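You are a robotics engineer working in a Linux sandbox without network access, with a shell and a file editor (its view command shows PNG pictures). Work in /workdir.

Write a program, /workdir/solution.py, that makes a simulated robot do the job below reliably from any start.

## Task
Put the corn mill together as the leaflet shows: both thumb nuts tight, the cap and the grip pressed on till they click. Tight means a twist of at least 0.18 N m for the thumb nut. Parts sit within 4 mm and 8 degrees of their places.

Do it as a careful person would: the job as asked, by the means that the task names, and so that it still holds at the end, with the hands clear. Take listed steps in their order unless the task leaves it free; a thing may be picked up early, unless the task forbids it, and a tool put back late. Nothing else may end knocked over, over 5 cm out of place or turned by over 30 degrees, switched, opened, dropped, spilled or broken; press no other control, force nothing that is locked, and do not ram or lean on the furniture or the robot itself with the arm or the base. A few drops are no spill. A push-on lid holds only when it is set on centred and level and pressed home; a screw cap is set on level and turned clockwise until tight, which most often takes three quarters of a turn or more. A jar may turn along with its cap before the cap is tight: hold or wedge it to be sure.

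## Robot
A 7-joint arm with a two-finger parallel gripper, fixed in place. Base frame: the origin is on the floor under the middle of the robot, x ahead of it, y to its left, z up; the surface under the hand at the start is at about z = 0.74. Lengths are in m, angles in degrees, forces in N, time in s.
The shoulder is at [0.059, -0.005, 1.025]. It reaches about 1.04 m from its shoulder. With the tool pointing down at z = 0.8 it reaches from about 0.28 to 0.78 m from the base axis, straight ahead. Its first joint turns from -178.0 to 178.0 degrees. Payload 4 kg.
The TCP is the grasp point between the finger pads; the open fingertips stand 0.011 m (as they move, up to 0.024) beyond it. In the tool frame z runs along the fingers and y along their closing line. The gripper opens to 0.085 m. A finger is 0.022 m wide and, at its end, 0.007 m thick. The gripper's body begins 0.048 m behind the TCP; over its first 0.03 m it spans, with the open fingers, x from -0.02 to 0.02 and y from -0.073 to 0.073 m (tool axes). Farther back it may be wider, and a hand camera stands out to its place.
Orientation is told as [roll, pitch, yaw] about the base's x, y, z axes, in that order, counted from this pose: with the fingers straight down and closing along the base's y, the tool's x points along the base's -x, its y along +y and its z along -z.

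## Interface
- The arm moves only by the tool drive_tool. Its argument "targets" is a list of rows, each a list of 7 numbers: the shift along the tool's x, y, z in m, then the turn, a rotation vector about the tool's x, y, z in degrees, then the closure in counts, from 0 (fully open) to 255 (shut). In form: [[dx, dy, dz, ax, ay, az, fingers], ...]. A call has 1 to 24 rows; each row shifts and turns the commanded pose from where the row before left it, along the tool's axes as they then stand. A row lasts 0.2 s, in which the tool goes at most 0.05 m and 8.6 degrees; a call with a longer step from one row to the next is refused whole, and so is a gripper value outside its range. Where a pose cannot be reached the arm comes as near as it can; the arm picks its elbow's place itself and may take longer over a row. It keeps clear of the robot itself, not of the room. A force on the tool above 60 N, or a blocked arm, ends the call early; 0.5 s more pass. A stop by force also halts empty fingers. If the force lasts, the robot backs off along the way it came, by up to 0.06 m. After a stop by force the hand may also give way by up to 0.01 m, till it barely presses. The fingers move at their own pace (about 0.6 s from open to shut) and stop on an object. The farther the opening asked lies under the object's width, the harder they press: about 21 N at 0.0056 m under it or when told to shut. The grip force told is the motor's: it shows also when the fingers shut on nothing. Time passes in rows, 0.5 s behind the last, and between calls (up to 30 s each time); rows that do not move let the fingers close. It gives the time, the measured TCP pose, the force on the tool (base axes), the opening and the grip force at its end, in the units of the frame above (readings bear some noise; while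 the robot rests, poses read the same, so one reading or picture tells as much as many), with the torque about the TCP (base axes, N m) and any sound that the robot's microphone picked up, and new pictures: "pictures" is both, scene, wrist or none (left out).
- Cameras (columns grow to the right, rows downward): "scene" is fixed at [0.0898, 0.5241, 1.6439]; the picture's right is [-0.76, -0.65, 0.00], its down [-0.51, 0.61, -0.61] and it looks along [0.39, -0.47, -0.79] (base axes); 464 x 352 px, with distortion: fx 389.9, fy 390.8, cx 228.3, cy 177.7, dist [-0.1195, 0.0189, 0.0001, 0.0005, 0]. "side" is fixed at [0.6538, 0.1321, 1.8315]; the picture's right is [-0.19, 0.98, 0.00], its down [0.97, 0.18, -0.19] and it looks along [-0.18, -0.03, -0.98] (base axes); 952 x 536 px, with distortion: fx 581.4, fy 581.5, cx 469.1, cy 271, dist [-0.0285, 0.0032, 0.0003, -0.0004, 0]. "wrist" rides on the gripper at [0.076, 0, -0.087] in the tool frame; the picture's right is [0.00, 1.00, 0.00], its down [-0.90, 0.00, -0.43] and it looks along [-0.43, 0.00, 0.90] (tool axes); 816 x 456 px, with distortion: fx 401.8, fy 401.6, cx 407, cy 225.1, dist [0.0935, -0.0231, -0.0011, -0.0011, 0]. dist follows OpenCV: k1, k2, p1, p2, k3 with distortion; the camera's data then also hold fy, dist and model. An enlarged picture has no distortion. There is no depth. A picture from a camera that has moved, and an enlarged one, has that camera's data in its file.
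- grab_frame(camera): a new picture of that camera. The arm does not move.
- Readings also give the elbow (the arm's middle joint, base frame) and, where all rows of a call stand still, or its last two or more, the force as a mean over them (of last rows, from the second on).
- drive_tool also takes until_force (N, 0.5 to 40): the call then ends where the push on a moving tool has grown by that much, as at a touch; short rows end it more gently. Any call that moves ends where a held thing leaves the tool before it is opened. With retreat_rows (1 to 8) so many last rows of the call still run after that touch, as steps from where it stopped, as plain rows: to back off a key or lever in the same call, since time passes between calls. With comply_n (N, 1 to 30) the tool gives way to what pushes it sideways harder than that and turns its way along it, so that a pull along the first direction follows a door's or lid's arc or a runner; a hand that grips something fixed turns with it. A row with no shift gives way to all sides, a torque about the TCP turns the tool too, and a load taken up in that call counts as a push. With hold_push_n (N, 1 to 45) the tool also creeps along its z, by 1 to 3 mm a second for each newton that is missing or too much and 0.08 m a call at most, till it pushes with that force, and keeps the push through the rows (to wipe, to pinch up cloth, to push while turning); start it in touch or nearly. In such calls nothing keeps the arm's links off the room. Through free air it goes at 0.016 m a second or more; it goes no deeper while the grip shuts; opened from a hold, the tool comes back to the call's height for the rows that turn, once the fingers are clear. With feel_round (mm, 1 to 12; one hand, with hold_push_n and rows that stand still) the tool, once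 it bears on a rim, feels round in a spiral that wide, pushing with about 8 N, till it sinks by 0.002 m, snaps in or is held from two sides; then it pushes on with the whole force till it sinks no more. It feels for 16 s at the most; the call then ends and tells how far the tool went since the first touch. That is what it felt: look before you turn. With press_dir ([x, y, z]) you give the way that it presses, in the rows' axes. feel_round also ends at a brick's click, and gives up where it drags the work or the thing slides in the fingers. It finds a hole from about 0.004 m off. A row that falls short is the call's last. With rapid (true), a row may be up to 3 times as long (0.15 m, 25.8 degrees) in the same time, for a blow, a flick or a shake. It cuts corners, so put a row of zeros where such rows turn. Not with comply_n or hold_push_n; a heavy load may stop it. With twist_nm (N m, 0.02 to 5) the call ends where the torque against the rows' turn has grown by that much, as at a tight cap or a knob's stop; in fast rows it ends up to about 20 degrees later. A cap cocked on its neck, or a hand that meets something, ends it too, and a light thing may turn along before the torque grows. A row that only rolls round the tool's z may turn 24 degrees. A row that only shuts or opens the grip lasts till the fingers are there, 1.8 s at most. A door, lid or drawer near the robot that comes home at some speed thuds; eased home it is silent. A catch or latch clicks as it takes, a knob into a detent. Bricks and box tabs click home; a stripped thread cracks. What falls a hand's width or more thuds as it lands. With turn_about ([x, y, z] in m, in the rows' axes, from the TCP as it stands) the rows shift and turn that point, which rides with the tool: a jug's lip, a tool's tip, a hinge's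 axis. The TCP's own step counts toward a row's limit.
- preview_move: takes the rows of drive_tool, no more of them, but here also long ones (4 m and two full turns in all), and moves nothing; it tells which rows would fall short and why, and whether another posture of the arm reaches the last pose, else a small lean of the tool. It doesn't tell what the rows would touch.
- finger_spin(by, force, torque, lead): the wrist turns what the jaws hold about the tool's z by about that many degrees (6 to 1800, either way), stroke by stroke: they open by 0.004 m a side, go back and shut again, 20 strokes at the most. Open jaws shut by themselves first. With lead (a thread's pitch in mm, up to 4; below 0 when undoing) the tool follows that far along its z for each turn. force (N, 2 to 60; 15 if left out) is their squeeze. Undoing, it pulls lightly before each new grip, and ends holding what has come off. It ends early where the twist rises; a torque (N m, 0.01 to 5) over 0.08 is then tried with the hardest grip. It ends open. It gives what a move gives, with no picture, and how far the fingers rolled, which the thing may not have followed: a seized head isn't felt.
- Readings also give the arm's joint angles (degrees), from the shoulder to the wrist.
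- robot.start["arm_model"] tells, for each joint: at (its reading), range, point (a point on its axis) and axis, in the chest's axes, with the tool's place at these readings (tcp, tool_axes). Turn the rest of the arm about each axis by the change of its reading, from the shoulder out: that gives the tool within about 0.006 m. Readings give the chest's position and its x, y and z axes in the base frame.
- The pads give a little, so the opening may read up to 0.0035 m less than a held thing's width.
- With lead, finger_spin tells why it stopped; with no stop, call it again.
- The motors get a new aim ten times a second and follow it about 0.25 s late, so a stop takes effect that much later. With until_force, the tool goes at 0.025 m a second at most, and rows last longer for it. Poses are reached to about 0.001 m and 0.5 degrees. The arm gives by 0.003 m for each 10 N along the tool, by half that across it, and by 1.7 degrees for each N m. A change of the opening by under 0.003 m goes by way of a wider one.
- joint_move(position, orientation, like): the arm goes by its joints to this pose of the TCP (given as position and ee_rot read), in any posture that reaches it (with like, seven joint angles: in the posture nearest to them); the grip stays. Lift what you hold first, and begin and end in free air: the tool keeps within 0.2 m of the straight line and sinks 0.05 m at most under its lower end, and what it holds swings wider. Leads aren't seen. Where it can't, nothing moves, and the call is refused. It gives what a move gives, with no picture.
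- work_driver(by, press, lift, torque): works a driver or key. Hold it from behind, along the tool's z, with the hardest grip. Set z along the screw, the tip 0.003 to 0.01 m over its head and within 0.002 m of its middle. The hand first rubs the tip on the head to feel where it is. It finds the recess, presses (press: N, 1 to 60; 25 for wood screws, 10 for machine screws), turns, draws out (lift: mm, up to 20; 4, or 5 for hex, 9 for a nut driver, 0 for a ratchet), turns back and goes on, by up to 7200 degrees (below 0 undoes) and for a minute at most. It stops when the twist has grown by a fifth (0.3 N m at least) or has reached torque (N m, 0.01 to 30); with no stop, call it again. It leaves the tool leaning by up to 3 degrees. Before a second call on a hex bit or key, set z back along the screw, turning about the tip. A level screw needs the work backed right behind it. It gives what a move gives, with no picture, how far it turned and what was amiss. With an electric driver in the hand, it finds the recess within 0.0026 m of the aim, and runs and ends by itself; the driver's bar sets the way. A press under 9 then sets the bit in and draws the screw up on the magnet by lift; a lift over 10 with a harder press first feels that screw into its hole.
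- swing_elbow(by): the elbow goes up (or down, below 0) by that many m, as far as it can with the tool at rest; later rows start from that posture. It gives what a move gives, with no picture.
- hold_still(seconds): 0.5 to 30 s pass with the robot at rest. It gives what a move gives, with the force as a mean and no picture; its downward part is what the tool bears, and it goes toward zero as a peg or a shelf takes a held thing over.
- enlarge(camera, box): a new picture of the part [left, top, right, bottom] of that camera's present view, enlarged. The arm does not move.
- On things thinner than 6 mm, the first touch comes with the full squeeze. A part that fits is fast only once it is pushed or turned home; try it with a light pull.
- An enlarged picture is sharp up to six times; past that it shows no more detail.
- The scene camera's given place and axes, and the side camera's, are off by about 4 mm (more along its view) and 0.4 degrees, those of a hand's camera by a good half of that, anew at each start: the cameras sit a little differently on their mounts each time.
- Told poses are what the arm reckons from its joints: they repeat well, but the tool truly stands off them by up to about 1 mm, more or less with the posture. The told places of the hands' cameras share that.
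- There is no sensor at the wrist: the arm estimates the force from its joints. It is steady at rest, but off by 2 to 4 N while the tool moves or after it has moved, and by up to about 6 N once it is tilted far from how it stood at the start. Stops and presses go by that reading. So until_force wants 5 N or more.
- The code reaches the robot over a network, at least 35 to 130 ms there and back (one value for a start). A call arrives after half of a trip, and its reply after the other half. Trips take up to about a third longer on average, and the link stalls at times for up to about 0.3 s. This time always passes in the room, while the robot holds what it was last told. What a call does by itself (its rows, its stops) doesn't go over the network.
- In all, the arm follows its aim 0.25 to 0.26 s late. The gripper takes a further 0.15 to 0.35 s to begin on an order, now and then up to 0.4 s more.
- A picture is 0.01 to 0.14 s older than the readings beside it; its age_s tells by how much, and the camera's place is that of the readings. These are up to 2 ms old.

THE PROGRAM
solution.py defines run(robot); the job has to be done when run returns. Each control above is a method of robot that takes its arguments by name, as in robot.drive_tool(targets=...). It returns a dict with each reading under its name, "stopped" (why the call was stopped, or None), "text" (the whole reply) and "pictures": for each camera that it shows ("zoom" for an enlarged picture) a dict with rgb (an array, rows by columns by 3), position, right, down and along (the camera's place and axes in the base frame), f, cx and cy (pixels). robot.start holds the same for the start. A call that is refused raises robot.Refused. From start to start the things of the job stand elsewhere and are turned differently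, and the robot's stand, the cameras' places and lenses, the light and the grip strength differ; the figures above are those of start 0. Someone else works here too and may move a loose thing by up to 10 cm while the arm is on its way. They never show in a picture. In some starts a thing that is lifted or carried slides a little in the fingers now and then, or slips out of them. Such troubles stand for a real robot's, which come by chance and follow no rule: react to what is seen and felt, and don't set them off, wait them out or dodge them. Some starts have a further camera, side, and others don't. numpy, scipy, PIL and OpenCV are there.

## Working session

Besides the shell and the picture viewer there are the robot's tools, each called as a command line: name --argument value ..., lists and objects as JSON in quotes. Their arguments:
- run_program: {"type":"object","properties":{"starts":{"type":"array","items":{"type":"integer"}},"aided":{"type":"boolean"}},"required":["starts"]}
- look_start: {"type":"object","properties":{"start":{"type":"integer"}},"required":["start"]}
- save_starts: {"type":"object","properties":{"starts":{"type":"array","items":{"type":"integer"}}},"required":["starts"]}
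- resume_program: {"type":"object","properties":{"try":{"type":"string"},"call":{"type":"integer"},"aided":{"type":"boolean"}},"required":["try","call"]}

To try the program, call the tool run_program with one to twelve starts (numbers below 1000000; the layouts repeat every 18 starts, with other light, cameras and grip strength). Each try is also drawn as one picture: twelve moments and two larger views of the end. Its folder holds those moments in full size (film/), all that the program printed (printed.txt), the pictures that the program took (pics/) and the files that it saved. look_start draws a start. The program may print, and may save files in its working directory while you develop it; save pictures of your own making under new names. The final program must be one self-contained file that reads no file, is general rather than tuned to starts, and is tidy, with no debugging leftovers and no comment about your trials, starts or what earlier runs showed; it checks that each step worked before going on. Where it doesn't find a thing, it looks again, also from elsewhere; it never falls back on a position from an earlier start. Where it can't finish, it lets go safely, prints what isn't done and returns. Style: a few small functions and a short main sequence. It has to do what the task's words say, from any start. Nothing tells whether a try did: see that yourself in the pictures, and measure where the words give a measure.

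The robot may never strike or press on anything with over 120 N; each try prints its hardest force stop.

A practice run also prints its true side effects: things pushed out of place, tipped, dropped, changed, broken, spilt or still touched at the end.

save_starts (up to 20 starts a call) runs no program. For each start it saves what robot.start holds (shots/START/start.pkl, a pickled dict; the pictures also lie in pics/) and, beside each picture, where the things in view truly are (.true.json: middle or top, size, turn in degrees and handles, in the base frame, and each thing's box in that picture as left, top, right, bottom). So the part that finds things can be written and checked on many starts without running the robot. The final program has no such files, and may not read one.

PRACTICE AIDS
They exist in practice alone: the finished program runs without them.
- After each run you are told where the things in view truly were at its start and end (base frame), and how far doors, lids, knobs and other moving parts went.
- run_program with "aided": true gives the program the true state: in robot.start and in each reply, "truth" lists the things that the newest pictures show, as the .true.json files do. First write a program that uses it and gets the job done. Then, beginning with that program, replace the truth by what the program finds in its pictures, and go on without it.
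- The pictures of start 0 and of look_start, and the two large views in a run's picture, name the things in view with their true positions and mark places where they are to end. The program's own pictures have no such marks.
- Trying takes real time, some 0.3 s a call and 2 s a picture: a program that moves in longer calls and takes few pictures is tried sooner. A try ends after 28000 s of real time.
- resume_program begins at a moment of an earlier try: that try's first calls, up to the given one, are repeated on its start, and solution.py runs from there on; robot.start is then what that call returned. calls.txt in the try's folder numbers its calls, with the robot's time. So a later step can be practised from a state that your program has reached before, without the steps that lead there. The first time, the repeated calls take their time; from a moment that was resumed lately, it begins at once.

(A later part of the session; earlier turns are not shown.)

```bash
cd /workdir && cat src/00_head.py src/10_geom.py src/20_parts.py
```

```text
"""Puts the corn mill together."""
import collections
import functools
import itertools

import cv2
import numpy as np
from scipy.spatial import ConvexHull
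from scipy.spatial.transform import Rotation


# ---------------------------------------------------------------- poses

X, Y, Z = np.eye(3)
MM = 1e-3


def unit(v):
    return v / (np.linalg.norm(v, axis=-1, keepdims=True) + 1e-12)


def turn(axis, degrees):
    return cv2.Rodrigues(unit(np.asarray(axis, float)) * np.radians(degrees))[0]


def rotvec(R):
    return Rotation.from_matrix(R).as_rotvec()


def angle_of(R):
    return np.degrees(np.arccos(np.clip((np.trace(R[:3, :3]) - 1) / 2, -1, 1)))


def between(a, b):
    return np.degrees(np.arccos(np.clip(unit(a) @ unit(b), -1, 1)))


def swing(a, b):
    """The shortest rotation that takes direction a to direction b."""
    axis = np.cross(a, b)
    if np.linalg.norm(axis) < 1e-9:
        axis = np.cross(a, X if abs(a[0]) < 0.9 else Y)
    return turn(axis, between(a, b))


def pose(p=(0, 0, 0), R=np.eye(3)):
    T = np.eye(4)
    T[:3, :3], T[:3, 3] = R, p
    return T


def inverse(T):
    return pose(-T[:3, :3].T @ T[:3, 3], T[:3, :3].T)


def apply(T, points):
    return points @ T[:3, :3].T + T[:3, 3]


def shifted(T, by):
    return pose(T[:3, 3] + by, T[:3, :3])


def heading(v):
    return np.degrees(np.arctan2(v[1], v[0]))


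def tilt_of(T):
    return between(T[:3, 2], Z)


def wrap(degrees, period=360):
    return (degrees + period / 2) % period - period / 2


# ---------------------------------------------------------------- solids (given in mm)

class Box:
    def __init__(self, x0, x1, y0, y1, z0, z1):
        self.low, self.high = np.array([x0, y0, z0]) * MM, np.array([x1, y1, z1]) * MM

    def distance(self, points):
        d = np.abs(points - (self.low + self.high) / 2) - (self.high - self.low) / 2
        return np.linalg.norm(np.maximum(d, 0), axis=-1) + np.minimum(d.max(-1), 0)

    def edges(self, gap):
        """Rows of: point, tangent, the normals of the two faces, crease flag, length."""
        rows, axes = [], np.eye(3)
        for i, a, b in itertools.product(range(3), (-1, 1), (-1, 1)):
            j, k, size = (i + 1) % 3, (i + 2) % 3, self.high - self.low
            count = int(size[i] / gap + 0.73) or 1
            middle = (self.low + self.high + a * size * axes[j] + b * size * axes[k]) / 2
            for s in (np.arange(count) + 0.5) / count - 0.5:
                rows.append([*(middle + s * size * axes[i]), *axes[i], *(a * axes[j]), *(b * axes[k]), 1,
                             size[i] / count])
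        return np.array(rows)


class Lathe:
    """A turned solid; its (radius, height) outline runs counter-clockwise."""

    def __init__(self, outline, x=0, y=0, R=np.eye(3), z=0):
        self.outline, self.T = np.array(outline, float) * MM, pose(np.array([x, y, z]) * MM, R)
        r, (z0, z1) = self.outline[:, 0].max(), (self.outline[:, 1].min(), self.outline[:, 1].max())
        corners = apply(self.T, np.array(list(itertools.product((-r, r), (-r, r), (z0, z1)))))
        self.low, self.high = corners.min(0), corners.max(0)

    def distance(self, points):
        local = apply(inverse(self.T), points)
        r, z = np.hypot(local[..., 0], local[..., 1]), local[..., 2]
        square, inside = np.full(r.shape, np.inf), np.zeros(r.shape, bool)
        for (r0, z0), (r1, z1) in zip(self.outline, np.roll(self.outline, -1, 0)):
            if r0 or r1:
                t = np.clip(((r - r0) * (r1 - r0) + (z - z0) * (z1 - z0)) / ((r1 - r0) ** 2 + (z1 - z0) ** 2), 0, 1)
                square = np.minimum(square, (r - r0 - t * (r1 - r0)) ** 2 + (z - z0 - t * (z1 - z0)) ** 2)
                if z0 != z1:
                    inside ^= ((z0 > z) != (z1 > z)) & (r < r0 + (z - z0) * (r1 - r0) / (z1 - z0))
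        return np.sqrt(square) * np.where(inside, -1, 1)

    def edges(self, gap):
        along = np.roll(self.outline, -1, 0) - self.outline
        normals, rows = unit(along[:, ::-1] * [1, -1]), []

        def spun(v, a):
            return np.stack([v[0] * np.cos(a), v[0] * np.sin(a), v[1] + 0 * a], 1)

        for i, (corner, step) in enumerate(zip(self.outline, along)):
            if corner[0]:
                count = max(12, int(2 * np.pi * corner[0] / gap))
                a = np.arange(count) * 2 * np.pi / count
                rows.append(np.c_[spun(corner, a), spun((1, 0), a + np.pi / 2), spun(normals[i - 1], a),
                                  spun(normals[i], a), np.full(count, normals[i - 1] @ normals[i] < 0.76),
                                  np.full(count, 2 * np.pi * corner[0] / count)])
            if abs(normals[i, 0]) > 0.05 and corner[0] + abs(step[0]):
                count, a = int(np.linalg.norm(step) / gap + 0.73) or 1, np.radians(np.arange(0, 360, 9))
                for s in (np.arange(count) + 0.5) / count:
                    rows.append(np.c_[spun(corner + s * step, a), spun(unit(step), a),
                                      spun(normals[i], a - np.radians(4.5)), spun(normals[i], a + np.radians(4.5)),
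                                      0 * a, 0 * a + np.linalg.norm(step) / count])
        rows = np.vstack(rows)
        rows[:, :12] = (rows[:, :12].reshape(-1, 4, 3) @ self.T[:3, :3].T).reshape(-1, 12)
        rows[:, :3] += self.T[:3, 3]
        return rows


class Link:
    """A bar with round ends that runs from a to b in the y-z plane."""

    def __init__(self, a, b, radius, half_width):
        self.a, self.b, self.radius, self.half = np.array(a) * MM, np.array(b) * MM, radius * MM, half_width * MM
        self.low = np.r_[-self.half, np.minimum(self.a, self.b) - self.radius]
        self.high = np.r_[self.half, np.maximum(self.a, self.b) + self.radius]

    def distance(self, points):
        off, run = points[..., 1:] - self.a, self.b - self.a
        flat = np.linalg.norm(off - np.clip(off @ run / (run @ run), 0, 1)[..., None] * run, axis=-1) - self.radius
        side = np.abs(points[..., 0]) - self.half
        return np.hypot(np.maximum(flat, 0), np.maximum(side, 0)) + np.minimum(np.maximum(flat, side), 0)


def rod(radius, z0, z1, **place):
    return Lathe([(0, z0), (radius, z0), (radius, z1), (0, z1)], **place)


def tube(inner, outer, z0, z1):
    return Lathe([(inner, z0), (outer, z0), (outer, z1), (inner, z1)])


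def hole(radius, x, z, side):
    """The edge rows of a round hole in a face that looks up (side 1) or down (side -1)."""
    a = np.radians(np.arange(0, 360, 20))
    c, s, o = np.cos(a), np.sin(a), np.zeros(len(a))
    return np.c_[(x + radius * c) * MM, radius * s * MM, o + z * MM, -s, c, o, o, o, o + side, o, o, o + side,
                 o + 1, o + 2 * np.pi * radius * MM / len(a)]


def seam(start, end, normal):
    """The edge rows of a straight mark on a face."""
    start, end = np.array(start) * MM, np.array(end) * MM
    count = int(np.linalg.norm(end - start) / (1.5 * MM) + 0.73)
    return np.array([[*(start + s * (end - start)), *unit(end - start), *normal, *normal, 1,
                      np.linalg.norm(end - start) / count] for s in (np.arange(count) + 0.5) / count])


class Shape:
    """A union of solids, with samples of the edges that can show in a picture."""

    def __init__(self, solids, marks=(), gap=1.5):
        self.solids, self.marks, self.gap = solids, list(marks), gap * MM
        self.low = np.min([s.low for s in solids], 0)
        self.high = np.max([s.high for s in solids], 0)
        self.middle, self.radius = (self.low + self.high) / 2, np.linalg.norm(self.high - self.low) / 2

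    def distance(self, points):
        return np.min([s.distance(points) for s in self.solids], 0)

    def edges(self):
        rows = np.vstack([s.edges(self.gap) for s in self.solids])
        free = [self.distance(rows[:, :3] + 0.4 * MM * rows[:, k:k + 3]) > 0.2 * MM for k in (6, 9)]
        return np.vstack([rows[free[0] & free[1]], *self.marks])

    def cloud(self):
        """Points spread over the surface."""
        parts = []
        for solid in self.solids:
            step = np.clip(np.linalg.norm(solid.high - solid.low) / 25, 2.5 * MM, 7 * MM)
            ranges = [np.linspace(a, b, int((b - a) / step) + 2) for a, b in zip(solid.low, solid.high)]
            points = np.stack(np.meshgrid(*ranges), -1).reshape(-1, 3)
            points = points[np.abs(solid.distance(points)) < 0.6 * step]
            slope = np.stack([solid.distance(points + e) - solid.distance(points - e) for e in np.eye(3) * 1e-5], 1)
            parts.append(points - solid.distance(points)[:, None] * unit(slope))
        points = np.vstack(parts)
        return points[self.distance(points) > -0.5 * MM]

    def gap_to(self, points, limit):
        """The least distance to any of the points (in this shape's frame), up to the limit."""
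        points = points[((points > self.low - limit) & (points < self.high + limit)).all(1)]
        for solid in self.solids:
            near = points[((points > solid.low - max(limit, 0)) & (points < solid.high + max(limit, 0))).all(1)]
            if len(near):
                limit = min(limit, solid.distance(near).min())
        return limit

    def hull(self):
        return self.cloud[ConvexHull(self.cloud).vertices]

    def hides(self, points, eye):
        """Which of the points (in this shape's frame) lie behind the shape as seen from the eye."""
        ray = unit(eye - points)
        t0, t1 = (self.low - points) / (ray + 1e-12), (self.high - points) / (ray + 1e-12)
        at = np.maximum(np.minimum(t0, t1).max(1), 0.8 * MM)
        end = np.minimum(np.maximum(t0, t1).min(1), np.linalg.norm(eye - points, axis=1) - 30 * MM)
        hidden, live = np.zeros(len(points), bool), np.flatnonzero(at < end)
        while len(live):
            steps = np.minimum(at[live, None] + np.arange(8) * 1.5 * MM, end[live, None])
            d = self.distance(points[live, None] + steps[..., None] * ray[live, None])
            hidden[live] = d.min(1) < -0.15 * MM
            at[live] += 12 * MM + np.maximum(d[:, -1] - 1.5 * MM, 0)
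            live = live[~hidden[live] & (at[live] < end[live])]
        return hidden

    def outline(self, eye):
        """The edge rows that show from an eye given in this shape's frame."""
        rows = self.edges
        ray = unit(eye - rows[:, :3])
        a, b = (ray * rows[:, 6:9]).sum(1), (ray * rows[:, 9:12]).sum(1)
        rows = rows[((a > 0) != (b > 0)) | ((rows[:, 12] > 0) & (np.maximum(a, b) > 0))]
        return rows[~self.hides(rows[:, :3], eye)]
# ---------------------------------------------------------------- the mill's parts and the hand

TABLE = 0.74
POST, CRANK_ARM = 68, 95

BODY = Shape([Box(-84.3, 84.3, -74.3, 74.3, 0, 12), Box(-81.7, 81.7, -65.7, 65.7, 74.3, 82),
              Box(-70, -30, -60, 60, 12, 74.3), Box(30, 70, -60, 60, 12, 74.3), Box(-30, 30, -60, 60, 56, 74.3),
              Box(-30, 30, 48, 60, 12, 56), tube(29, 35.9, 82, 92),
              *(rod(7, 82, 152.4, x=x) for x in (-POST, POST)), *(rod(3, 152.4, 171, x=x) for x in (-POST, POST))],
             gap=2.5)
DRAWER = Shape([Box(-27.8, -24.2, -33, 61, 0, 40), Box(24.2, 27.8, -33, 61, 0, 40), Box(-24.2, 24.2, 57.4, 61, 0, 40),
                Box(-24.2, 24.2, -33, -29.4, 0, 40), Box(-24.2, 24.2, -29.4, 57.4, 0, 4),
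                Box(-27.8, 27.8, -41, -33, 0, 40),
                Lathe([(0, 0), (4, 0), (4, 9), (8.5, 10.3), (8.5, 19.3), (0, 19.3)], y=-41, z=20.5, R=turn(X, 90))], gap=2)
RING = Shape([tube(19.6, 28, 0, 25.5)])
SPINDLE = Shape([Lathe([(0, 0), (17.5, 0), (17.5, 2.7), (6, 28.2), (6, 99), (0, 99)]), Box(-3.8, 3.8, -3.8, 3.8, 99, 115),
                 rod(2.5, 115, 125.6)], gap=1.2)
HOPPER = Shape([Lathe([(29.3, 0), (32.3, 0), (32.3, 16.4), (50.4, 38.5), (50.4, 52), (47.1, 52), (47.1, 40),
                       (29.3, 17.5)])], gap=2)
BAR = Shape([Box(-82, 82, -12, 12, 0, 10)], [hole(r, x, z, side) for r, x in ((6.5, 0), (3.6, POST), (3.6, -POST))
                                             for z, side in ((10, 1), (0, -1))])
NUT = Shape([Lathe([(3.3, 0), (8, 0), (8, 4.8), (13.6, 4.8), (13.6, 14.4), (13.1, 15.5), (3.3, 15.5)])], gap=1)
CRANK = Shape([Box(-12, 12, -12, -4.2, 0, 14), Box(-12, 12, 4.2, 12, 0, 14), Box(-12, -4.2, -4.2, 4.2, 0, 14),
               Box(4.2, 12, -4.2, 4.2, 0, 14), Box(12, 90, -6.6, 6.6, 0, 10), rod(11.6, 0, 10, x=CRANK_ARM),
               rod(3.5, 10, 30, x=CRANK_ARM)])
CAP = Shape([Lathe([(2.8, 0), (10.8, 0), (10.8, 13), (9.3, 16), (4.5, 18.6), (0, 19), (0, 12), (2.8, 12)])], gap=1)
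GRIP = Shape([Lathe([(4, 0), (11.9, 0), (11.9, 23.5), (15, 27.5), (15, 35.7), (12.6, 39.2), (6, 41.7), (0, 42), (0, 22),
                     (4, 22)])], gap=1)
BOARD = Shape([Box(-125, 125, -125, 125, 0, 12)], gap=4)
TOWER = Shape([rod(51, 92, 144), Box(-82, 82, -14, 14, 152, 178), Box(-12, 107, -12, 12, 178, 218)])
PILLAR = Shape([rod(1, 0, 150)])
LEAFLET = Shape([Box(-210, 210, 0, 4, 3, 303)], gap=5)

CAMERA = pose(np.array([75.6, 0, -87.6]) * MM, turn(Y, -25.49) @ turn(Z, 90))
OPEN = 85.2


def fingertip(width):
    """How far (mm) the fingertips stand beyond the TCP at this opening (mm)."""
    return np.sqrt(57 ** 2 - ((width - 11) / 2) ** 2) - 32.9


def pads(width):
    tip, inner = fingertip(width), width / 2
    sides = [sorted([s * inner, s * (inner + 6.75)]) for s in (-1, 1)]
    return Shape([Box(-11, 11, *y, tip - 37.5, tip - 2.5) for y in sides],
                 [seam([11, y, tip - 37.5], [11, y, tip - 2.5], X) for y in (inner + 1.6, -inner - 1.6)], gap=1)


@functools.cache
def hand(width):
    tip, inner = fingertip(width), width / 2
    joint, heel = np.array([inner + 7.2, tip - 44.2]), np.array([inner + 25.1, tip - 50.7])
    knuckle = np.radians(-6.8 + 45.8 * (1 - width / OPEN))
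    elbow = np.array([30.6 + 31.7 * np.cos(knuckle), -83.8 + 31.7 * np.sin(knuckle)])
    links = [((12.7, -77.3), joint, 6, 19.5), (joint, heel, 6.5, 9), (heel, elbow, 6.5, 13.5),
             (elbow, (30.6, -83.8), 6.5, 13.5)]
    solids = [Box(-20, 20, -38, 38, -100, -62), rod(43, -145, -82), rod(48, -340, -145),
              Box(40, 104, -25, 25, -135, -76), Box(0, 92, -55, 55, -215, -150)]
    for s in (-1, 1):
        solids += [Box(-11, 11, *sorted([s * inner, s * (inner + 7)]), tip - 37.5, tip),
                   Box(-7.5, 7.5, *sorted([s * (inner + 7), s * (inner + 13.5)]), tip - 44, tip - 7)]
        solids += [Link(np.multiply(a, (s, 1)), np.multiply(b, (s, 1)), r, half) for a, b, r, half in links]
    return Shape(solids)


class Grasp:
    """T is where the tool stands in a part's frame when it holds it, and take where it stands before it shuts."""

    def __init__(self, T, width, lean, cost, take=None):
        self.T, self.width, self.lean, self.cost, self.take = T, width, lean, cost, T if take is None else take


def grasps(width, low, high, spot=(0, 0), flat=0, wanted=12, cost=0.0, both=False, tips=None):
    """Grasps that close along the part's y on a face from height low to high, flat mm to each side of spot."""
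    face = np.array([(x, z) for x in np.linspace(-flat, flat, 5) for z in np.linspace(low, high, 25)])
    found = []
    for lean, side, tip in itertools.product((0, 12, -12, 24, -24, 35, -35, 45, -45, 60, -60, 75, -75, 90, -90),
                                             (0, 4, -4, 7, -7), tips or np.arange(low - 2, high - 2, 2.0)):
        R = turn(Y, lean) @ DOWN
        end = np.array([0, 0, tip]) + side * R[:, 0] + 5 * (abs(lean) > 60) * R[:, 2]
        across, back = ((face - end[::2]) @ R[::2, k] for k in (0, 2))
        touching = face[(np.abs(across) < 10.5) & (back < -0.5) & (back > -35)]
        length = np.ptp(touching[:, 1]) if len(touching) else 0
        if length >= 0.38 * wanted and (side * lean > 0 or not side or abs(lean) >= 45):
            T = pose((end + [*spot, 0] - fingertip(width) * R[:, 2]) * MM, R)
            price = cost + 3 * max(0, 1 - length / wanted) + (lean / 50) ** 2 + abs(side) / 12 + 0.01 * (high - tip)
            found += [Grasp(T @ pose(R=turn(Z, a)), width, lean, price) for a in ((0, 180) if both else (0,))]
    return found


def sideways(found):
    """The same grasps for a part that is held along its x."""
    return [Grasp(pose(R=turn(Z, 90)) @ g.T, g.width, g.lean, g.cost) for g in found]


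def askew(found, spot):
    """The grasps that lean far, begun at a slant about the spot: the part swings in line as the fingers shut."""
    pivot = pose(np.r_[spot, 0] * MM)
    return [Grasp(g.T, g.width, g.lean, g.cost + 2, pivot @ pose(R=turn(Z, a)) @ inverse(pivot) @ g.T)
            for g in found if abs(g.lean) in (35, 45) for a in (-14, 14)]


class Thing:
    """A thing on the table: T is its pose if known, and score how well it matched in a close look."""

    def __init__(self, name, shape, tint, period=360, rests=(), grasps=(), home=(0, 0, 0), entry=(0,), lean=0):
        """period is the turn about its z that changes nothing, and rests are the other ways it can lie. home is
        a part's place on the mill, entry the heights over it at which the part meets a close fit, and lean how
        far the hand may lean while putting it there."""
        self.name, self.shape, self.tint, self.period, self.rests = name, shape, tint, period, [np.eye(3), *rests]
        self.grasps = sorted(grasps, key=lambda g: g.cost)
        self.home, self.entry, self.lean = pose(np.array(home) * MM), np.array(entry) * MM, lean
        self.T, self.score, self.mounted, self.misses = None, None, False, []

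    @property
    def middle(self):
        return apply(self.T, self.shape.middle)

    def alike(self, T):
        """The poses that look like T; for a round thing that leans, one of them has its y level."""
        if self.period < 90 and 2 < tilt_of(T) < 178:
            T = T @ pose(R=turn(Z, heading(T[2, :2])))
        return [T @ pose(R=turn(Z, a)) for a in range(0, 360, self.period)]

    def resting(self, R, spot, level):
        """Its pose when it lies turned by R on a level, with its middle over the spot."""
        return pose(np.r_[(spot - R @ self.shape.middle)[:2], level - (self.shape.hull @ R[2]).min()], R)


def tipped(axis, *angles):
    return [turn(axis, a) for a in angles]


def mill_parts():
    """The loose parts, in the leaflet's order."""
    drawer, bar = grasps(56, 4, 40, (-30, 0), 8, 20, both=True), []
    for spot in itertools.product((-15, 20), (-26, 26)):
        drawer += grasps(3.6, 20, 40, spot, 8, 16, 1.5, True, (22, 28))
    for x in (0, 22, -22, 40, -40):
        across = grasps(24, 0, 10, (x, 0), 9, 7, abs(x) / 40, True)
        bar += across + askew(across, (x, 0))
    crank = grasps(24, 0, 14, (0, 0), 9, 10, both=True) + grasps(13.2, 0, 10, (32, 0), 9, 7, 1.0, True) \
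        + sideways(grasps(7, 12, 29, (0, -CRANK_ARM), wanted=14, cost=6, both=True))
    return [Thing("drawer", DRAWER, "wood", 360, tipped(Y, 90, -90, 180), sideways(drawer), (0, -26, 12), (0,), 35),
            Thing("ring", RING, "grey", 15, tipped(Y, 90), grasps(55, 1, 25), (0, 0, 82), (10,), 35),
            Thing("spindle", SPINDLE, "grey", 15, tipped(Y, 97),
                  grasps(12, 45, 98, wanted=20, tips=range(50, 90, 6)), (0, 0, 82), (25.5,), 24),
            Thing("hopper", HOPPER, "copper", 15, tipped(Y, 65, 180),
                  grasps(4.6, 40, 52, (0, 48.3), wanted=10, both=True), (0, 0, 92), (116, 16), 35),
            Thing("bar", BAR, "red", 180, tipped(X, 90), bar, (0, 0, 152.4), (55.5, 19), 35),
            *(Thing("nut", NUT, "brass", 15, tipped(Y, 90, 180), grasps(28, 5, 15, wanted=10), (x, 0, 162.4), (9,), 0)
              for x in (-POST, POST)),
            Thing("crank", CRANK, "grey", 360, [*tipped(X, 90, -90), turn(Y, 171)], crank, (0, 0, 181), (27,), 35),
            Thing("cap", CAP, "brass", 15, tipped(Y, 90), grasps(22, 0, 13, wanted=9), (0, 0, 198.8), (9,), 0),
            Thing("grip", GRIP, "brown", 15, tipped(Y, 84),
                  grasps(30, 27, 36, wanted=8, tips=range(10, 30, 3)), (CRANK_ARM, 0, 191), (20,), 0)]
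```

```bash
cd /workdir && cat src/30_fit.py src/35_search.py src/40_arm.py
```

```text
# ---------------------------------------------------------------- fitting shapes to pictures

class Mount:
    """The correction of the hand camera's told pose, and how well it is known."""

    def __init__(self):
        self.T, self.stiff = np.eye(4), np.diag(1 / spread(2.5, 0.3) ** 2)


class View:
    """An undistorted picture with its camera; covers are the posed shapes that may hide things in it."""

    def __init__(self, picture, mount, covers=()):
        right, down, along = (np.array(picture[k], float) for k in ("right", "down", "along"))
        R = Rotation.from_matrix(np.stack([right, down, along], 1)).as_matrix()
        self.told, self.mount, self.covers = pose(picture["position"], R), mount, list(covers)
        self.rgb, self.f, self.centre = picture["rgb"], picture["f"], np.array([picture["cx"], picture["cy"]])
        self.size, self.slopes, self.sway = np.array(self.rgb.shape[1::-1]), {}, np.eye(4)

    @property
    def T(self):
        return self.told @ self.mount.T @ self.sway

    def project(self, points):
        local = apply(inverse(self.T), points)
        depth = np.maximum(local[..., 2], 1e-3)
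        return local[..., :2] / depth[..., None] * self.f + self.centre, depth

    def on_level(self, pixels, z):
        ray = np.concatenate([(np.asarray(pixels) - self.centre) / self.f, np.ones(np.shape(pixels)[:-1] + (1,))], -1)
        ray, eye = ray @ self.T[:3, :3].T, self.T[:3, 3]
        return eye + ray * ((z - eye[2]) / np.minimum(ray[..., 2:], -0.05))

    def shows(self, points, others=(), margin=3):
        pixels, _ = self.project(points)
        seen = ((pixels > margin) & (pixels < self.size - 1 - margin)).all(1)
        for shape, T in [*self.covers, *others]:
            back, index = inverse(T), np.flatnonzero(seen)
            seen[index] = ~shape.hides(apply(back, points[index]), apply(back, self.T[:3, 3]))
        return seen

    def slope(self, pixels, blur):
        """The colour's slopes along columns and rows at the pixels, per width of the blur."""
        if blur not in self.slopes:
            soft = cv2.GaussianBlur(np.log(self.rgb.astype(np.float32) + 25), (0, 0), blur)
            self.slopes[blur] = [cv2.Sobel(soft, -1, *d, scale=1000 * np.hypot(blur, 0.9)).astype(np.int16)
                                 for d in ((1, 0), (0, 1))]
        return [sample(g, pixels) / np.float32(8000) for g in self.slopes[blur]]


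def sample(image, pixels):
    flat = pixels.reshape(-1, 2).astype(np.float32)
    padded = np.resize(flat, (len(flat) // 512 + 1, 512, 2))
    values = cv2.remap(image, padded, None, cv2.INTER_LINEAR, borderMode=cv2.BORDER_REPLICATE)
    return values.reshape(-1, *image.shape[2:])[:len(flat)].reshape(pixels.shape[:-1] + image.shape[2:])


def edge_strength(view, pixels, normal, blur, faint=0.03):
    gx, gy = view.slope(pixels, blur)
    nx, ny = normal[..., :1], normal[..., 1:]
    across, along = np.linalg.norm(gx * nx + gy * ny, axis=-1), np.linalg.norm(gy * nx - gx * ny, axis=-1)
    clean = np.maximum(across - 1.5 * along, 0)
    return across, clean ** 2 / (clean ** 2 + faint ** 2)


def projected_edges(view, rows, T):
    pixels, depth = view.project(apply(T, rows[:, :3]))
    step = view.project(apply(T, rows[:, :3] + rows[:, 3:6] * MM))[0] - pixels
    weight = rows[:, 13] / MM * np.minimum(np.linalg.norm(step, axis=1) * depth / view.f / MM, 1)
    return pixels, unit(step[:, ::-1] * [1, -1]), depth, weight


class Matches:
    """The picture's edges that lie across from each visible edge sample of a posed shape."""

    def __init__(self, view, shape, T, reach, others=()):
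        rows = shape.outline(apply(inverse(T), view.T[:3, 3]))
        whole = projected_edges(view, rows, T)[3].sum()
        self.view, self.rows = view, rows[view.shows(apply(T, rows[:, :3]), others)]
        self.pixels, self.normal, depth, self.weight = projected_edges(view, self.rows, T)
        self.share = self.weight.sum() / max(whole, 1e-9)
        self.scale = view.project(apply(T, shape.middle))[1] / view.f
        span = max(2.5 * reach / self.scale, 3)
        blur = 0.8 * 2 ** int(np.clip(np.log2(span / 7), 0, 2))
        steps = np.arange(-int(span / blur) - 1, int(span / blur) + 2) * blur
        normal = self.normal[:, None]
        raw, good = edge_strength(view, self.pixels[:, None] + steps[:, None] * normal, normal, blur)
        a, b, c = raw[:, :-2], raw[:, 1:-1], raw[:, 2:]
        self.strength = good[:, 1:-1] * ((b > a) & (b >= c)) * (b / (raw.max(1, keepdims=True) + 1e-6)) ** 0.3
        self.offset = steps[1:-1] + blur * np.clip((c - a) / np.maximum(4 * b - 2 * a - 2 * c, 1e-6), -0.5, 0.5)

    def pull(self, T, width):
        """For each sample: how far (m) its edge lies off, and how sure that is."""
        moved = ((self.view.project(apply(T, self.rows[:, :3]))[0] - self.pixels) * self.normal).sum(1)
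        off = (self.offset - moved[:, None]) * self.scale
        chance = self.strength * np.exp(-0.5 * (off / max(width, 0.8 * self.scale)) ** 2)
        total = chance.sum(1)
        return (chance * off).sum(1) / (total + 1e-9), total / (total + 0.15), chance.max(1, initial=0)

    def directions(self, T):
        """World points, and the unit moves of them that shift the samples across their edges."""
        points = apply(T, self.rows[:, :3])
        local = apply(inverse(self.view.T), points)
        across = np.c_[self.normal, -(self.normal * local[:, :2]).sum(1) / local[:, 2]]
        return points, (across * (self.view.f * self.scale / local[:, 2:])) @ self.view.T[:3, :3].T


def spread(shift, degrees):
    return np.r_[np.broadcast_to(shift, 3) * MM, np.radians(np.broadcast_to(degrees, 3))]


def nudge(x):
    return pose(x[:3], cv2.Rodrigues(x[3:])[0])


def fit(shape, start, views, loose, reaches=(3, 1.5, 0.7, 0.4), others=(), axes=np.eye(3), learn=False, pivot=None):
    """Moves a shape from the start pose till its edges lie on those of the pictures.

    loose is the expected error of the start pose along and about the axes, at the pivot or else the middle; with
    learn, the camera's mount is corrected too. Returns the pose and the share of edges that match."""
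    pivot = shape.middle if pivot is None else pivot
    frame, mount, mounted = pose(apply(start, pivot), axes), views[0].mount, views[0].mount.T
    sway = spread(0.25, 0.02) if len(views) > 1 else spread(1e-4, 1e-5)
    stiff = np.diag(1 / np.r_[loose, spread(1e-4, 1e-5), np.tile(sway, len(views))] ** 2)
    if learn:
        stiff[6:12, 6:12] = mount.stiff
    T, x = start, np.zeros(len(stiff))
    for reach in np.array(reaches) * MM:
        found = [Matches(view, shape, T, reach, others) for view in views]
        for width in reach * np.array([1.0, 1.0, 0.8, 0.7, 0.6]):
            H, g = stiff.copy(), -stiff @ x
            for i, m in enumerate(found):
                off, sure, _ = m.pull(T, width)
                (points, across), eye = m.directions(T), m.view.T
                camera = -np.c_[across @ eye[:3, :3], np.cross(points - eye[:3, 3], across) @ eye[:3, :3]]
                J = np.c_[across @ axes, np.cross(points - apply(T, pivot), across) @ axes, camera, camera]
                w = m.weight * sure / (12 * max(width, 0.8 * m.scale) ** 2)
                index = np.r_[:12, 12 + 6 * i:18 + 6 * i]
                H[np.ix_(index, index)] += J.T @ (J * w[:, None])
                g[index] += J.T @ (w * off)
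            x = x + 1.3 * np.linalg.solve(H, g)
            T = frame @ nudge(x[:6]) @ inverse(frame) @ start
            mount.T = mounted @ nudge(x[6:12] * learn)
            for i, view in enumerate(views):
                view.sway = nudge(x[12 + 6 * i:18 + 6 * i])
    if learn:
        mount.stiff = np.linalg.inv(np.linalg.inv(H)[6:12, 6:12] + np.diag(spread(0.1, 0.03) ** 2))
    matched = sum(m.weight @ m.pull(T, 0.5 * MM)[2] for m in found) / max(sum(m.weight.sum() for m in found), 1e-9)
    for view in views:
        view.sway = np.eye(4)
    return T, matched * min(1, max(m.share for m in found) / 0.2)


# ---------------------------------------------------------------- searching the table

# For each tint, the ranges of its redness and its yellowness.
TINTS = {"wood": (-0.13, 0.07, 0.15, 0.55), "grey": (-0.07, 0.13, -0.3, 0.21), "brass": (-0.9, -0.09, 0.5, 2.5),
         "copper": (0.06, 0.6, 0.48, 1.5), "red": (0.3, 1.5, -0.3, 0.42), "brown": (0.07, 0.3, 0.18, 0.6)}


def tint_share(colours, tint):
    red, green, blue = np.moveaxis(np.log(colours.astype(np.float32) + 8), -1, 0)
    yellowness = green - blue
    redness, (r0, r1, y0, y1) = red - green - 0.6 * yellowness, TINTS[tint]
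    inside = np.minimum(np.minimum(redness - r0, r1 - redness), np.minimum(yellowness - y0, y1 - yellowness) / 2)
    return np.clip(inside / 0.05 + 0.5, 0, 1)


def cover_mask(view, covers):
    mask = np.zeros(view.rgb.shape[:2], np.uint8)
    for shape, T in covers:
        for solid in shape.solids:
            pixels, depth = view.project(apply(T, solid_hull(solid)))
            if (depth > 0.02).sum() > 2:
                cv2.fillConvexPoly(mask, cv2.convexHull(pixels[depth > 0.02].astype(np.int32)), 1)
    return cv2.dilate(mask, np.ones((7, 7), np.uint8)) > 0


@functools.cache
def solid_hull(solid):
    return Shape([solid]).hull


@functools.cache
def stencil(thing, rest):
    """How a resting thing shows from above: edge points, their tangents, points on it and points around it."""
    T, shape = thing.resting(thing.rests[rest], np.zeros(3), 0), thing.shape
    eyes = apply(inverse(T), np.array([(0, 0, 1), (0.3, 0, 1), (-0.3, 0, 1), (0, 0.3, 1), (0, -0.3, 1)]))
    rows = np.vstack([shape.outline(eye) for eye in eyes])
    rows = rows[apply(T, rows[:, :3])[:, 2] < 0.13]
    rows = rows[np.argsort(np.arctan2(*apply(T, rows[:, :3])[:, :2].T))]
    rows = rows[np.searchsorted(np.cumsum(rows[:, 13]), (np.arange(50) + 0.5) / 50 * rows[:, 13].sum())]
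    tops = apply(T, shape.cloud[~shape.hides(shape.cloud, eyes[0])])
    tops, luck = tops[tops[:, 2] < 0.13], np.random.default_rng(0)
    around = luck.choice(tops, 600) + unit(luck.normal(size=(600, 3)) * [1, 1, 0]) * 9 * MM
    around = around[shape.distance(apply(inverse(T), around)) > 6 * MM]
    around = around[~shape.hides(apply(inverse(T), around), eyes[0])]
    return apply(T, rows[:, :3]), rows[:, 3:6] @ T[:3, :3].T, luck.choice(tops, 25), luck.choice(around, 25)


class Survey:
    """The edges and tints that pictures from above agree on, on a grid of level layers over the table."""
    CELL, LAYER, CORNER, SIZE, RIM = 4 * MM, 6 * MM, np.array([-0.2, -1.0]), (310, 470), 30000

    def __init__(self, views):
        self.views, self.layers = views, {}
        self.spots = np.indices(self.SIZE).reshape(2, -1).T * self.CELL + self.CORNER
        self.maps = [self.features(view) for view in views]
        for view, features in zip(views, self.maps):
            features[cover_mask(view, view.covers)] = features[[0, -1]] = features[:, [0, -1]] = 0

    def features(self, view):
        """Per pixel, from 0 to 50: edges that run in eight directions, any edge, the tints, and a one."""
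        pixels = np.indices(view.size, np.float32).T
        normals = [unit(view.T[:3, :2].T @ turn(Z, 22.5 * k) @ Y).astype(np.float32) for k in range(8)]
        edges = [edge_strength(view, pixels, normal, 0.8, 0.06)[1] for normal in normals]
        edges = [cv2.blur(cv2.dilate(e, np.ones((3, 3))), (3, 3)) for e in [*edges, np.max(edges, 0) ** 2]]
        tints = [tint_share(cv2.blur(view.rgb, (2, 2)), tint) for tint in TINTS]
        return np.dstack([np.uint8(50 * m) for m in edges + tints] + [np.ones(pixels.shape[:2], np.uint8)])

    def cover(self, covers):
        """From now on leaves out what these posed shapes hide."""
        if covers:
            self.layers = {}
            for view, features in zip(self.views, self.maps):
                features[cover_mask(view, covers)] = 0

    def layer(self, index):
        if index not in self.layers:
            total = np.zeros((len(self.spots), 16), np.float32)
            for view, features in zip(self.views, self.maps):
                pixels, _ = view.project(np.c_[self.spots, np.full(len(self.spots), TABLE + index * self.LAYER)])
                column, row = np.clip(np.rint(pixels), 0, view.size - 1).astype(int).T
                total += features[row, column]
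            mean = np.uint8(total[:, :15] / (10 * total[:, 15:] + 1) + 0.5)
            self.layers[index] = np.pad(mean.T, ((0, 0), (self.RIM, self.RIM))).copy()
        return self.layers[index]

    def napkin(self):
        """The shape and pose of a mound that takes in the checked napkin, or two Nones."""
        layer = self.layer(4)[:, self.RIM:-self.RIM].reshape(-1, *self.SIZE).astype(np.float32) / 5
        edges, red = (cv2.blur(layer[k], (9, 9)) for k in (8, 9 + list(TINTS).index("red")))
        checked = cv2.morphologyEx(np.uint8((edges > 0.4) & (red > 0.08)), cv2.MORPH_OPEN, np.ones((13, 13)))
        count, labels, stats, _ = cv2.connectedComponentsWithStats(checked)
        if count > 1:
            spots = self.spots[labels.ravel() == 1 + stats[1:, cv2.CC_STAT_AREA].argmax()]
            r = np.sqrt(len(spots) / np.pi) * self.CELL / MM
            return Shape([Lathe([(0, 0), (r, 0), (r, 20), (r - 15, 42), (0, 42)])]), pose([*spots.mean(0), TABLE])
        return None, None

    def total(self, points, channels):
        """For each spot, the sum of the channels at these offsets from it."""
        total = np.zeros(len(self.spots), np.uint8)
        starts = np.rint(points[:, :2] / self.CELL).astype(int) @ [self.SIZE[1], 1] + self.RIM
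        for index, channel, start in zip(np.rint(points[:, 2] / self.LAYER).astype(int), channels, starts):
            total += self.layer(index)[channel, start:start + len(total)]
        return total.astype(np.int16)

    def proposals(self, thing, rest, level, count):
        """The likeliest poses of a thing that rests in this way on a level: (score, pose)."""
        edges, tangents, tops, around = stencil(thing, rest)
        period = thing.period if abs(thing.rests[rest][2, 2]) > 0.99 else 360
        yaws = np.linspace(0, period, int(np.radians(period) * thing.shape.radius / (7 * MM)) + 1, endpoint=False)
        tint, best = [9 + list(TINTS).index(thing.tint)] * 25, np.zeros(len(self.spots), np.int32)
        for i, yaw in enumerate(yaws):
            T = pose((level - TABLE) * Z, turn(Z, yaw))
            runs = np.where(np.abs(tangents[:, 2]) > 0.9, 8, np.rint((heading(tangents.T) + yaw) / 22.5) % 8)
            score = 3 * self.total(apply(T, edges), runs.astype(int))
            if thing.tint != "wood":
                score += 3 * self.total(apply(T, tops), tint) - 3 * self.total(apply(T, around), tint)
            np.maximum(best, score.astype(np.int32) * 256 + i, out=best)
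        grid = best.reshape(self.SIZE).astype(np.float32)
        peaks = np.flatnonzero((grid == cv2.dilate(grid, np.ones((7, 7)))) & (grid > 256 * 250))
        return [(best[k] // 256 / 750, thing.resting(turn(Z, yaws[best[k] % 256]) @ thing.rests[rest],
                                                     np.r_[self.spots[k], 0], level))
                for k in peaks[np.argsort(-best[peaks])[:count]]]


# ---------------------------------------------------------------- the arm

DOWN = np.diag([-1.0, 1.0, -1.0])


class Trouble(Exception):
    """A step did not work as planned."""


def blend(a, b, share):
    turned = cv2.Rodrigues(share * rotvec(a[:3, :3].T @ b[:3, :3]))[0]
    return pose(a[:3, 3] + share * (b[:3, 3] - a[:3, 3]), a[:3, :3] @ turned)


def line(a, b, step, degrees=8.0):
    count = int(max(np.linalg.norm(b[:3, 3] - a[:3, 3]) / step, angle_of(inverse(a) @ b) / degrees)) + 1
    return [blend(a, b, (i + 1) / count) for i in range(count)]


def backed(T, by):
    return shifted(T, -by * T[:3, 2])


class Arm:
    """Moves the tool; aim is the commanded pose, which the rows of a call build on."""

    def __init__(self, robot):
        self.robot, self.reading, self.opening, self.clicked = robot, robot.start, OPEN, False
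        self.aim = self.pose
        model = robot.start["arm_model"]
        points = np.array([*model["point"], model["tcp"]]) + robot.start["chest position"]
        self.shoulder = np.r_[points[0, :2], points[1, 2]]
        self.upper, self.fore, self.wrist = (np.linalg.norm(points[i + 2] - points[i]) for i in (1, 3, 5))

    @property
    def pose(self):
        return pose(self.reading["position"], Rotation.from_euler("xyz", self.reading["ee_rot"], True).as_matrix() @ DOWN)

    @property
    def width(self):
        return self.reading["width"] / MM

    def joints(self, T):
        """The six angles of the elbow-up posture for a tool pose, and how far (m) the wrist is stretched."""
        span = T[:3, 3] - self.wrist * T[:3, 2] - self.shoulder
        length = np.linalg.norm(span)
        elbow = np.arccos(np.clip((length ** 2 - self.upper ** 2 - self.fore ** 2) / (2 * self.upper * self.fore), -1, 1))
        lift = np.arccos(span[2] / length) - np.arctan2(self.fore * np.sin(elbow), self.upper + self.fore * np.cos(elbow))
        R = (turn(Z, heading(span)) @ turn(Y, np.degrees(lift + elbow))).T @ T[:3, :3]
        wrist = np.arctan2(R[1, 2], R[0, 2]), np.arccos(np.clip(R[2, 2], -1, 1)), np.arctan2(-R[2, 1], R[2, 0])
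        return np.r_[heading(span), np.degrees([lift, elbow, *wrist])], length

    def tool_at(self, q):
        upper = turn(Z, q[0]) @ turn(Y, q[1])
        fore = upper @ turn(Y, q[2])
        R = fore @ turn(Z, q[3]) @ turn(Y, q[4]) @ turn(Z, q[5] + 180)
        return pose(self.shoulder + self.upper * upper[:, 2] + self.fore * fore[:, 2] + self.wrist * R[:, 2], R)

    def strain(self, T):
        """Zero for a pose in easy reach, one and more for a pose out of reach."""
        q, length = self.joints(T)
        return max(0, (length - self.upper - self.fore + 0.04) / 0.034, (q[2] - 128) / 12, (abs(q[3]) - 60) / 40,
                   (q[4] - 102) / 11, (30 - q[4]) / 15, (abs(q[5]) - 135) / 25)

    def call(self, control, **arguments):
        """Calls one of the robot's controls and keeps its readings. Returns why it was stopped, or None."""
        try:
            self.reading = getattr(self.robot, control)(**arguments)
        except self.robot.Refused as refusal:
            raise Trouble(f"{control} was refused: {refusal}") from refusal
        self.clicked |= "snap" in str(self.reading.get("heard"))
        return self.reading["stopped"]

    def drive(self, path, **options):
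        """Follows poses one row apart. Returns whether a touch ended that early."""
        counts = int(np.clip(round(3 * (OPEN - self.opening)), 0, 255))
        for i in range(0, len(path), 24):
            poses = [self.aim, *path[i:i + 24]]
            steps = [inverse(a) @ b for a, b in zip(poses, poses[1:])]
            rows = [[*d[:3, 3].tolist(), *np.degrees(rotvec(d[:3, :3])).tolist(), counts] for d in steps]
            stopped = self.call("drive_tool", targets=rows, **options)
            self.aim = poses[-1]
            if stopped:
                self.resume(poses)
                if "as much as was asked" not in stopped:
                    raise Trouble(f"the arm was stopped: {stopped}")
                return True
        return False

    def resume(self, poses):
        """Sets the aim after a call that ended somewhere along these poses."""
        here = self.pose
        nearest = min(poses, key=lambda T: np.linalg.norm(T[:3, 3] - here[:3, 3]) + angle_of(inverse(T) @ here) * MM)
        self.aim = pose(here[:3, 3], (nearest if angle_of(inverse(nearest) @ here) < 1.5 else here)[:3, :3])

    def follow(self, path, **options):
        """A move through free air."""
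        self.drive(path, **options)
        off = inverse(self.aim) @ self.pose
        if np.linalg.norm(off[:3, 3]) > 1.5 * MM or angle_of(off) > 1:
            self.resume([self.aim])

    def move(self, T, step=0.04):
        self.follow(line(self.aim, T, step))

    def settle(self, T, point=np.zeros(3), within=0.3 * MM):
        """Brings a point of the tool to where the pose T has it, against the play of the joints."""
        for _ in range(5):
            error = apply(T, point) - apply(self.pose, point)
            if np.linalg.norm(error) < within:
                break
            self.drive(line(self.aim, shifted(self.aim, error), 0.02))

    def feel(self, T, force=6, step=2 * MM):
        """Moves to T, unless a push of this force stops it twice in one place or with a click. Returns whether so."""
        for _ in range(6):
            before = self.pose[:3, 3]
            if not self.drive(line(self.aim, T, step, 2), until_force=force):
                return False
            if np.linalg.norm(self.pose[:3, 3] - before) < 1.2 * MM or self.clicked:
                break
        return True

    def fingers(self, opening):
        self.opening = opening
        self.drive([self.aim])

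    def unroll(self):
        """Rolls the last joint back to the middle of its range."""
        angle = self.reading["joint angles"][6]
        self.follow([self.aim @ pose(R=turn(Z, a)) for a in np.linspace(0, angle, int(abs(angle) / 20) + 2)[1:]])

    def twisted(self):
        """Whether the arm has left the elbow-up posture that the planning counts on."""
        angles, q = self.reading["joint angles"], self.joints(self.pose)[0]
        return abs(angles[2]) > 60 or abs(angles[6] + q[5]) > 90 or angles[3] < 0 or angles[5] < 0

    def unwind(self, T):
        """Goes by the joints to this pose, in the elbow-up posture."""
        q = self.joints(T)[0]
        angles = Rotation.from_matrix(T[:3, :3] @ DOWN).as_euler("xyz", True)
        self.call("joint_move", position=T[:3, 3].tolist(), orientation=angles.tolist(),
                  like=[float(a) for a in (q[0], q[1], 0, q[2], -q[3], q[4], -q[5])])
        self.aim = T
        self.resume([T])

    def sweep(self, stops, step, degrees):
        """Poses through the stops, between which every joint turns the short and steady way."""
        path, marks = [], np.linspace(0, 1, 41)
        for a, b in zip(stops, stops[1:]):
            qa, qb = self.joints(a)[0], self.joints(b)[0]
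            fine = [self.tool_at(qa + s * (qb - qa)) for s in marks]
            rows = np.cumsum([0] + [max(np.linalg.norm((p - q)[:3, 3]) / step, angle_of(inverse(p) @ q) / degrees, 1e-9)
                                    for p, q in zip(fine, fine[1:])])
            shares = np.interp(np.linspace(0, rows[-1], int(rows[-1]) + 2)[1:-1], rows, marks)
            path += [self.tool_at(qa + s * (qb - qa)) for s in shares] + [b]
        return path
```

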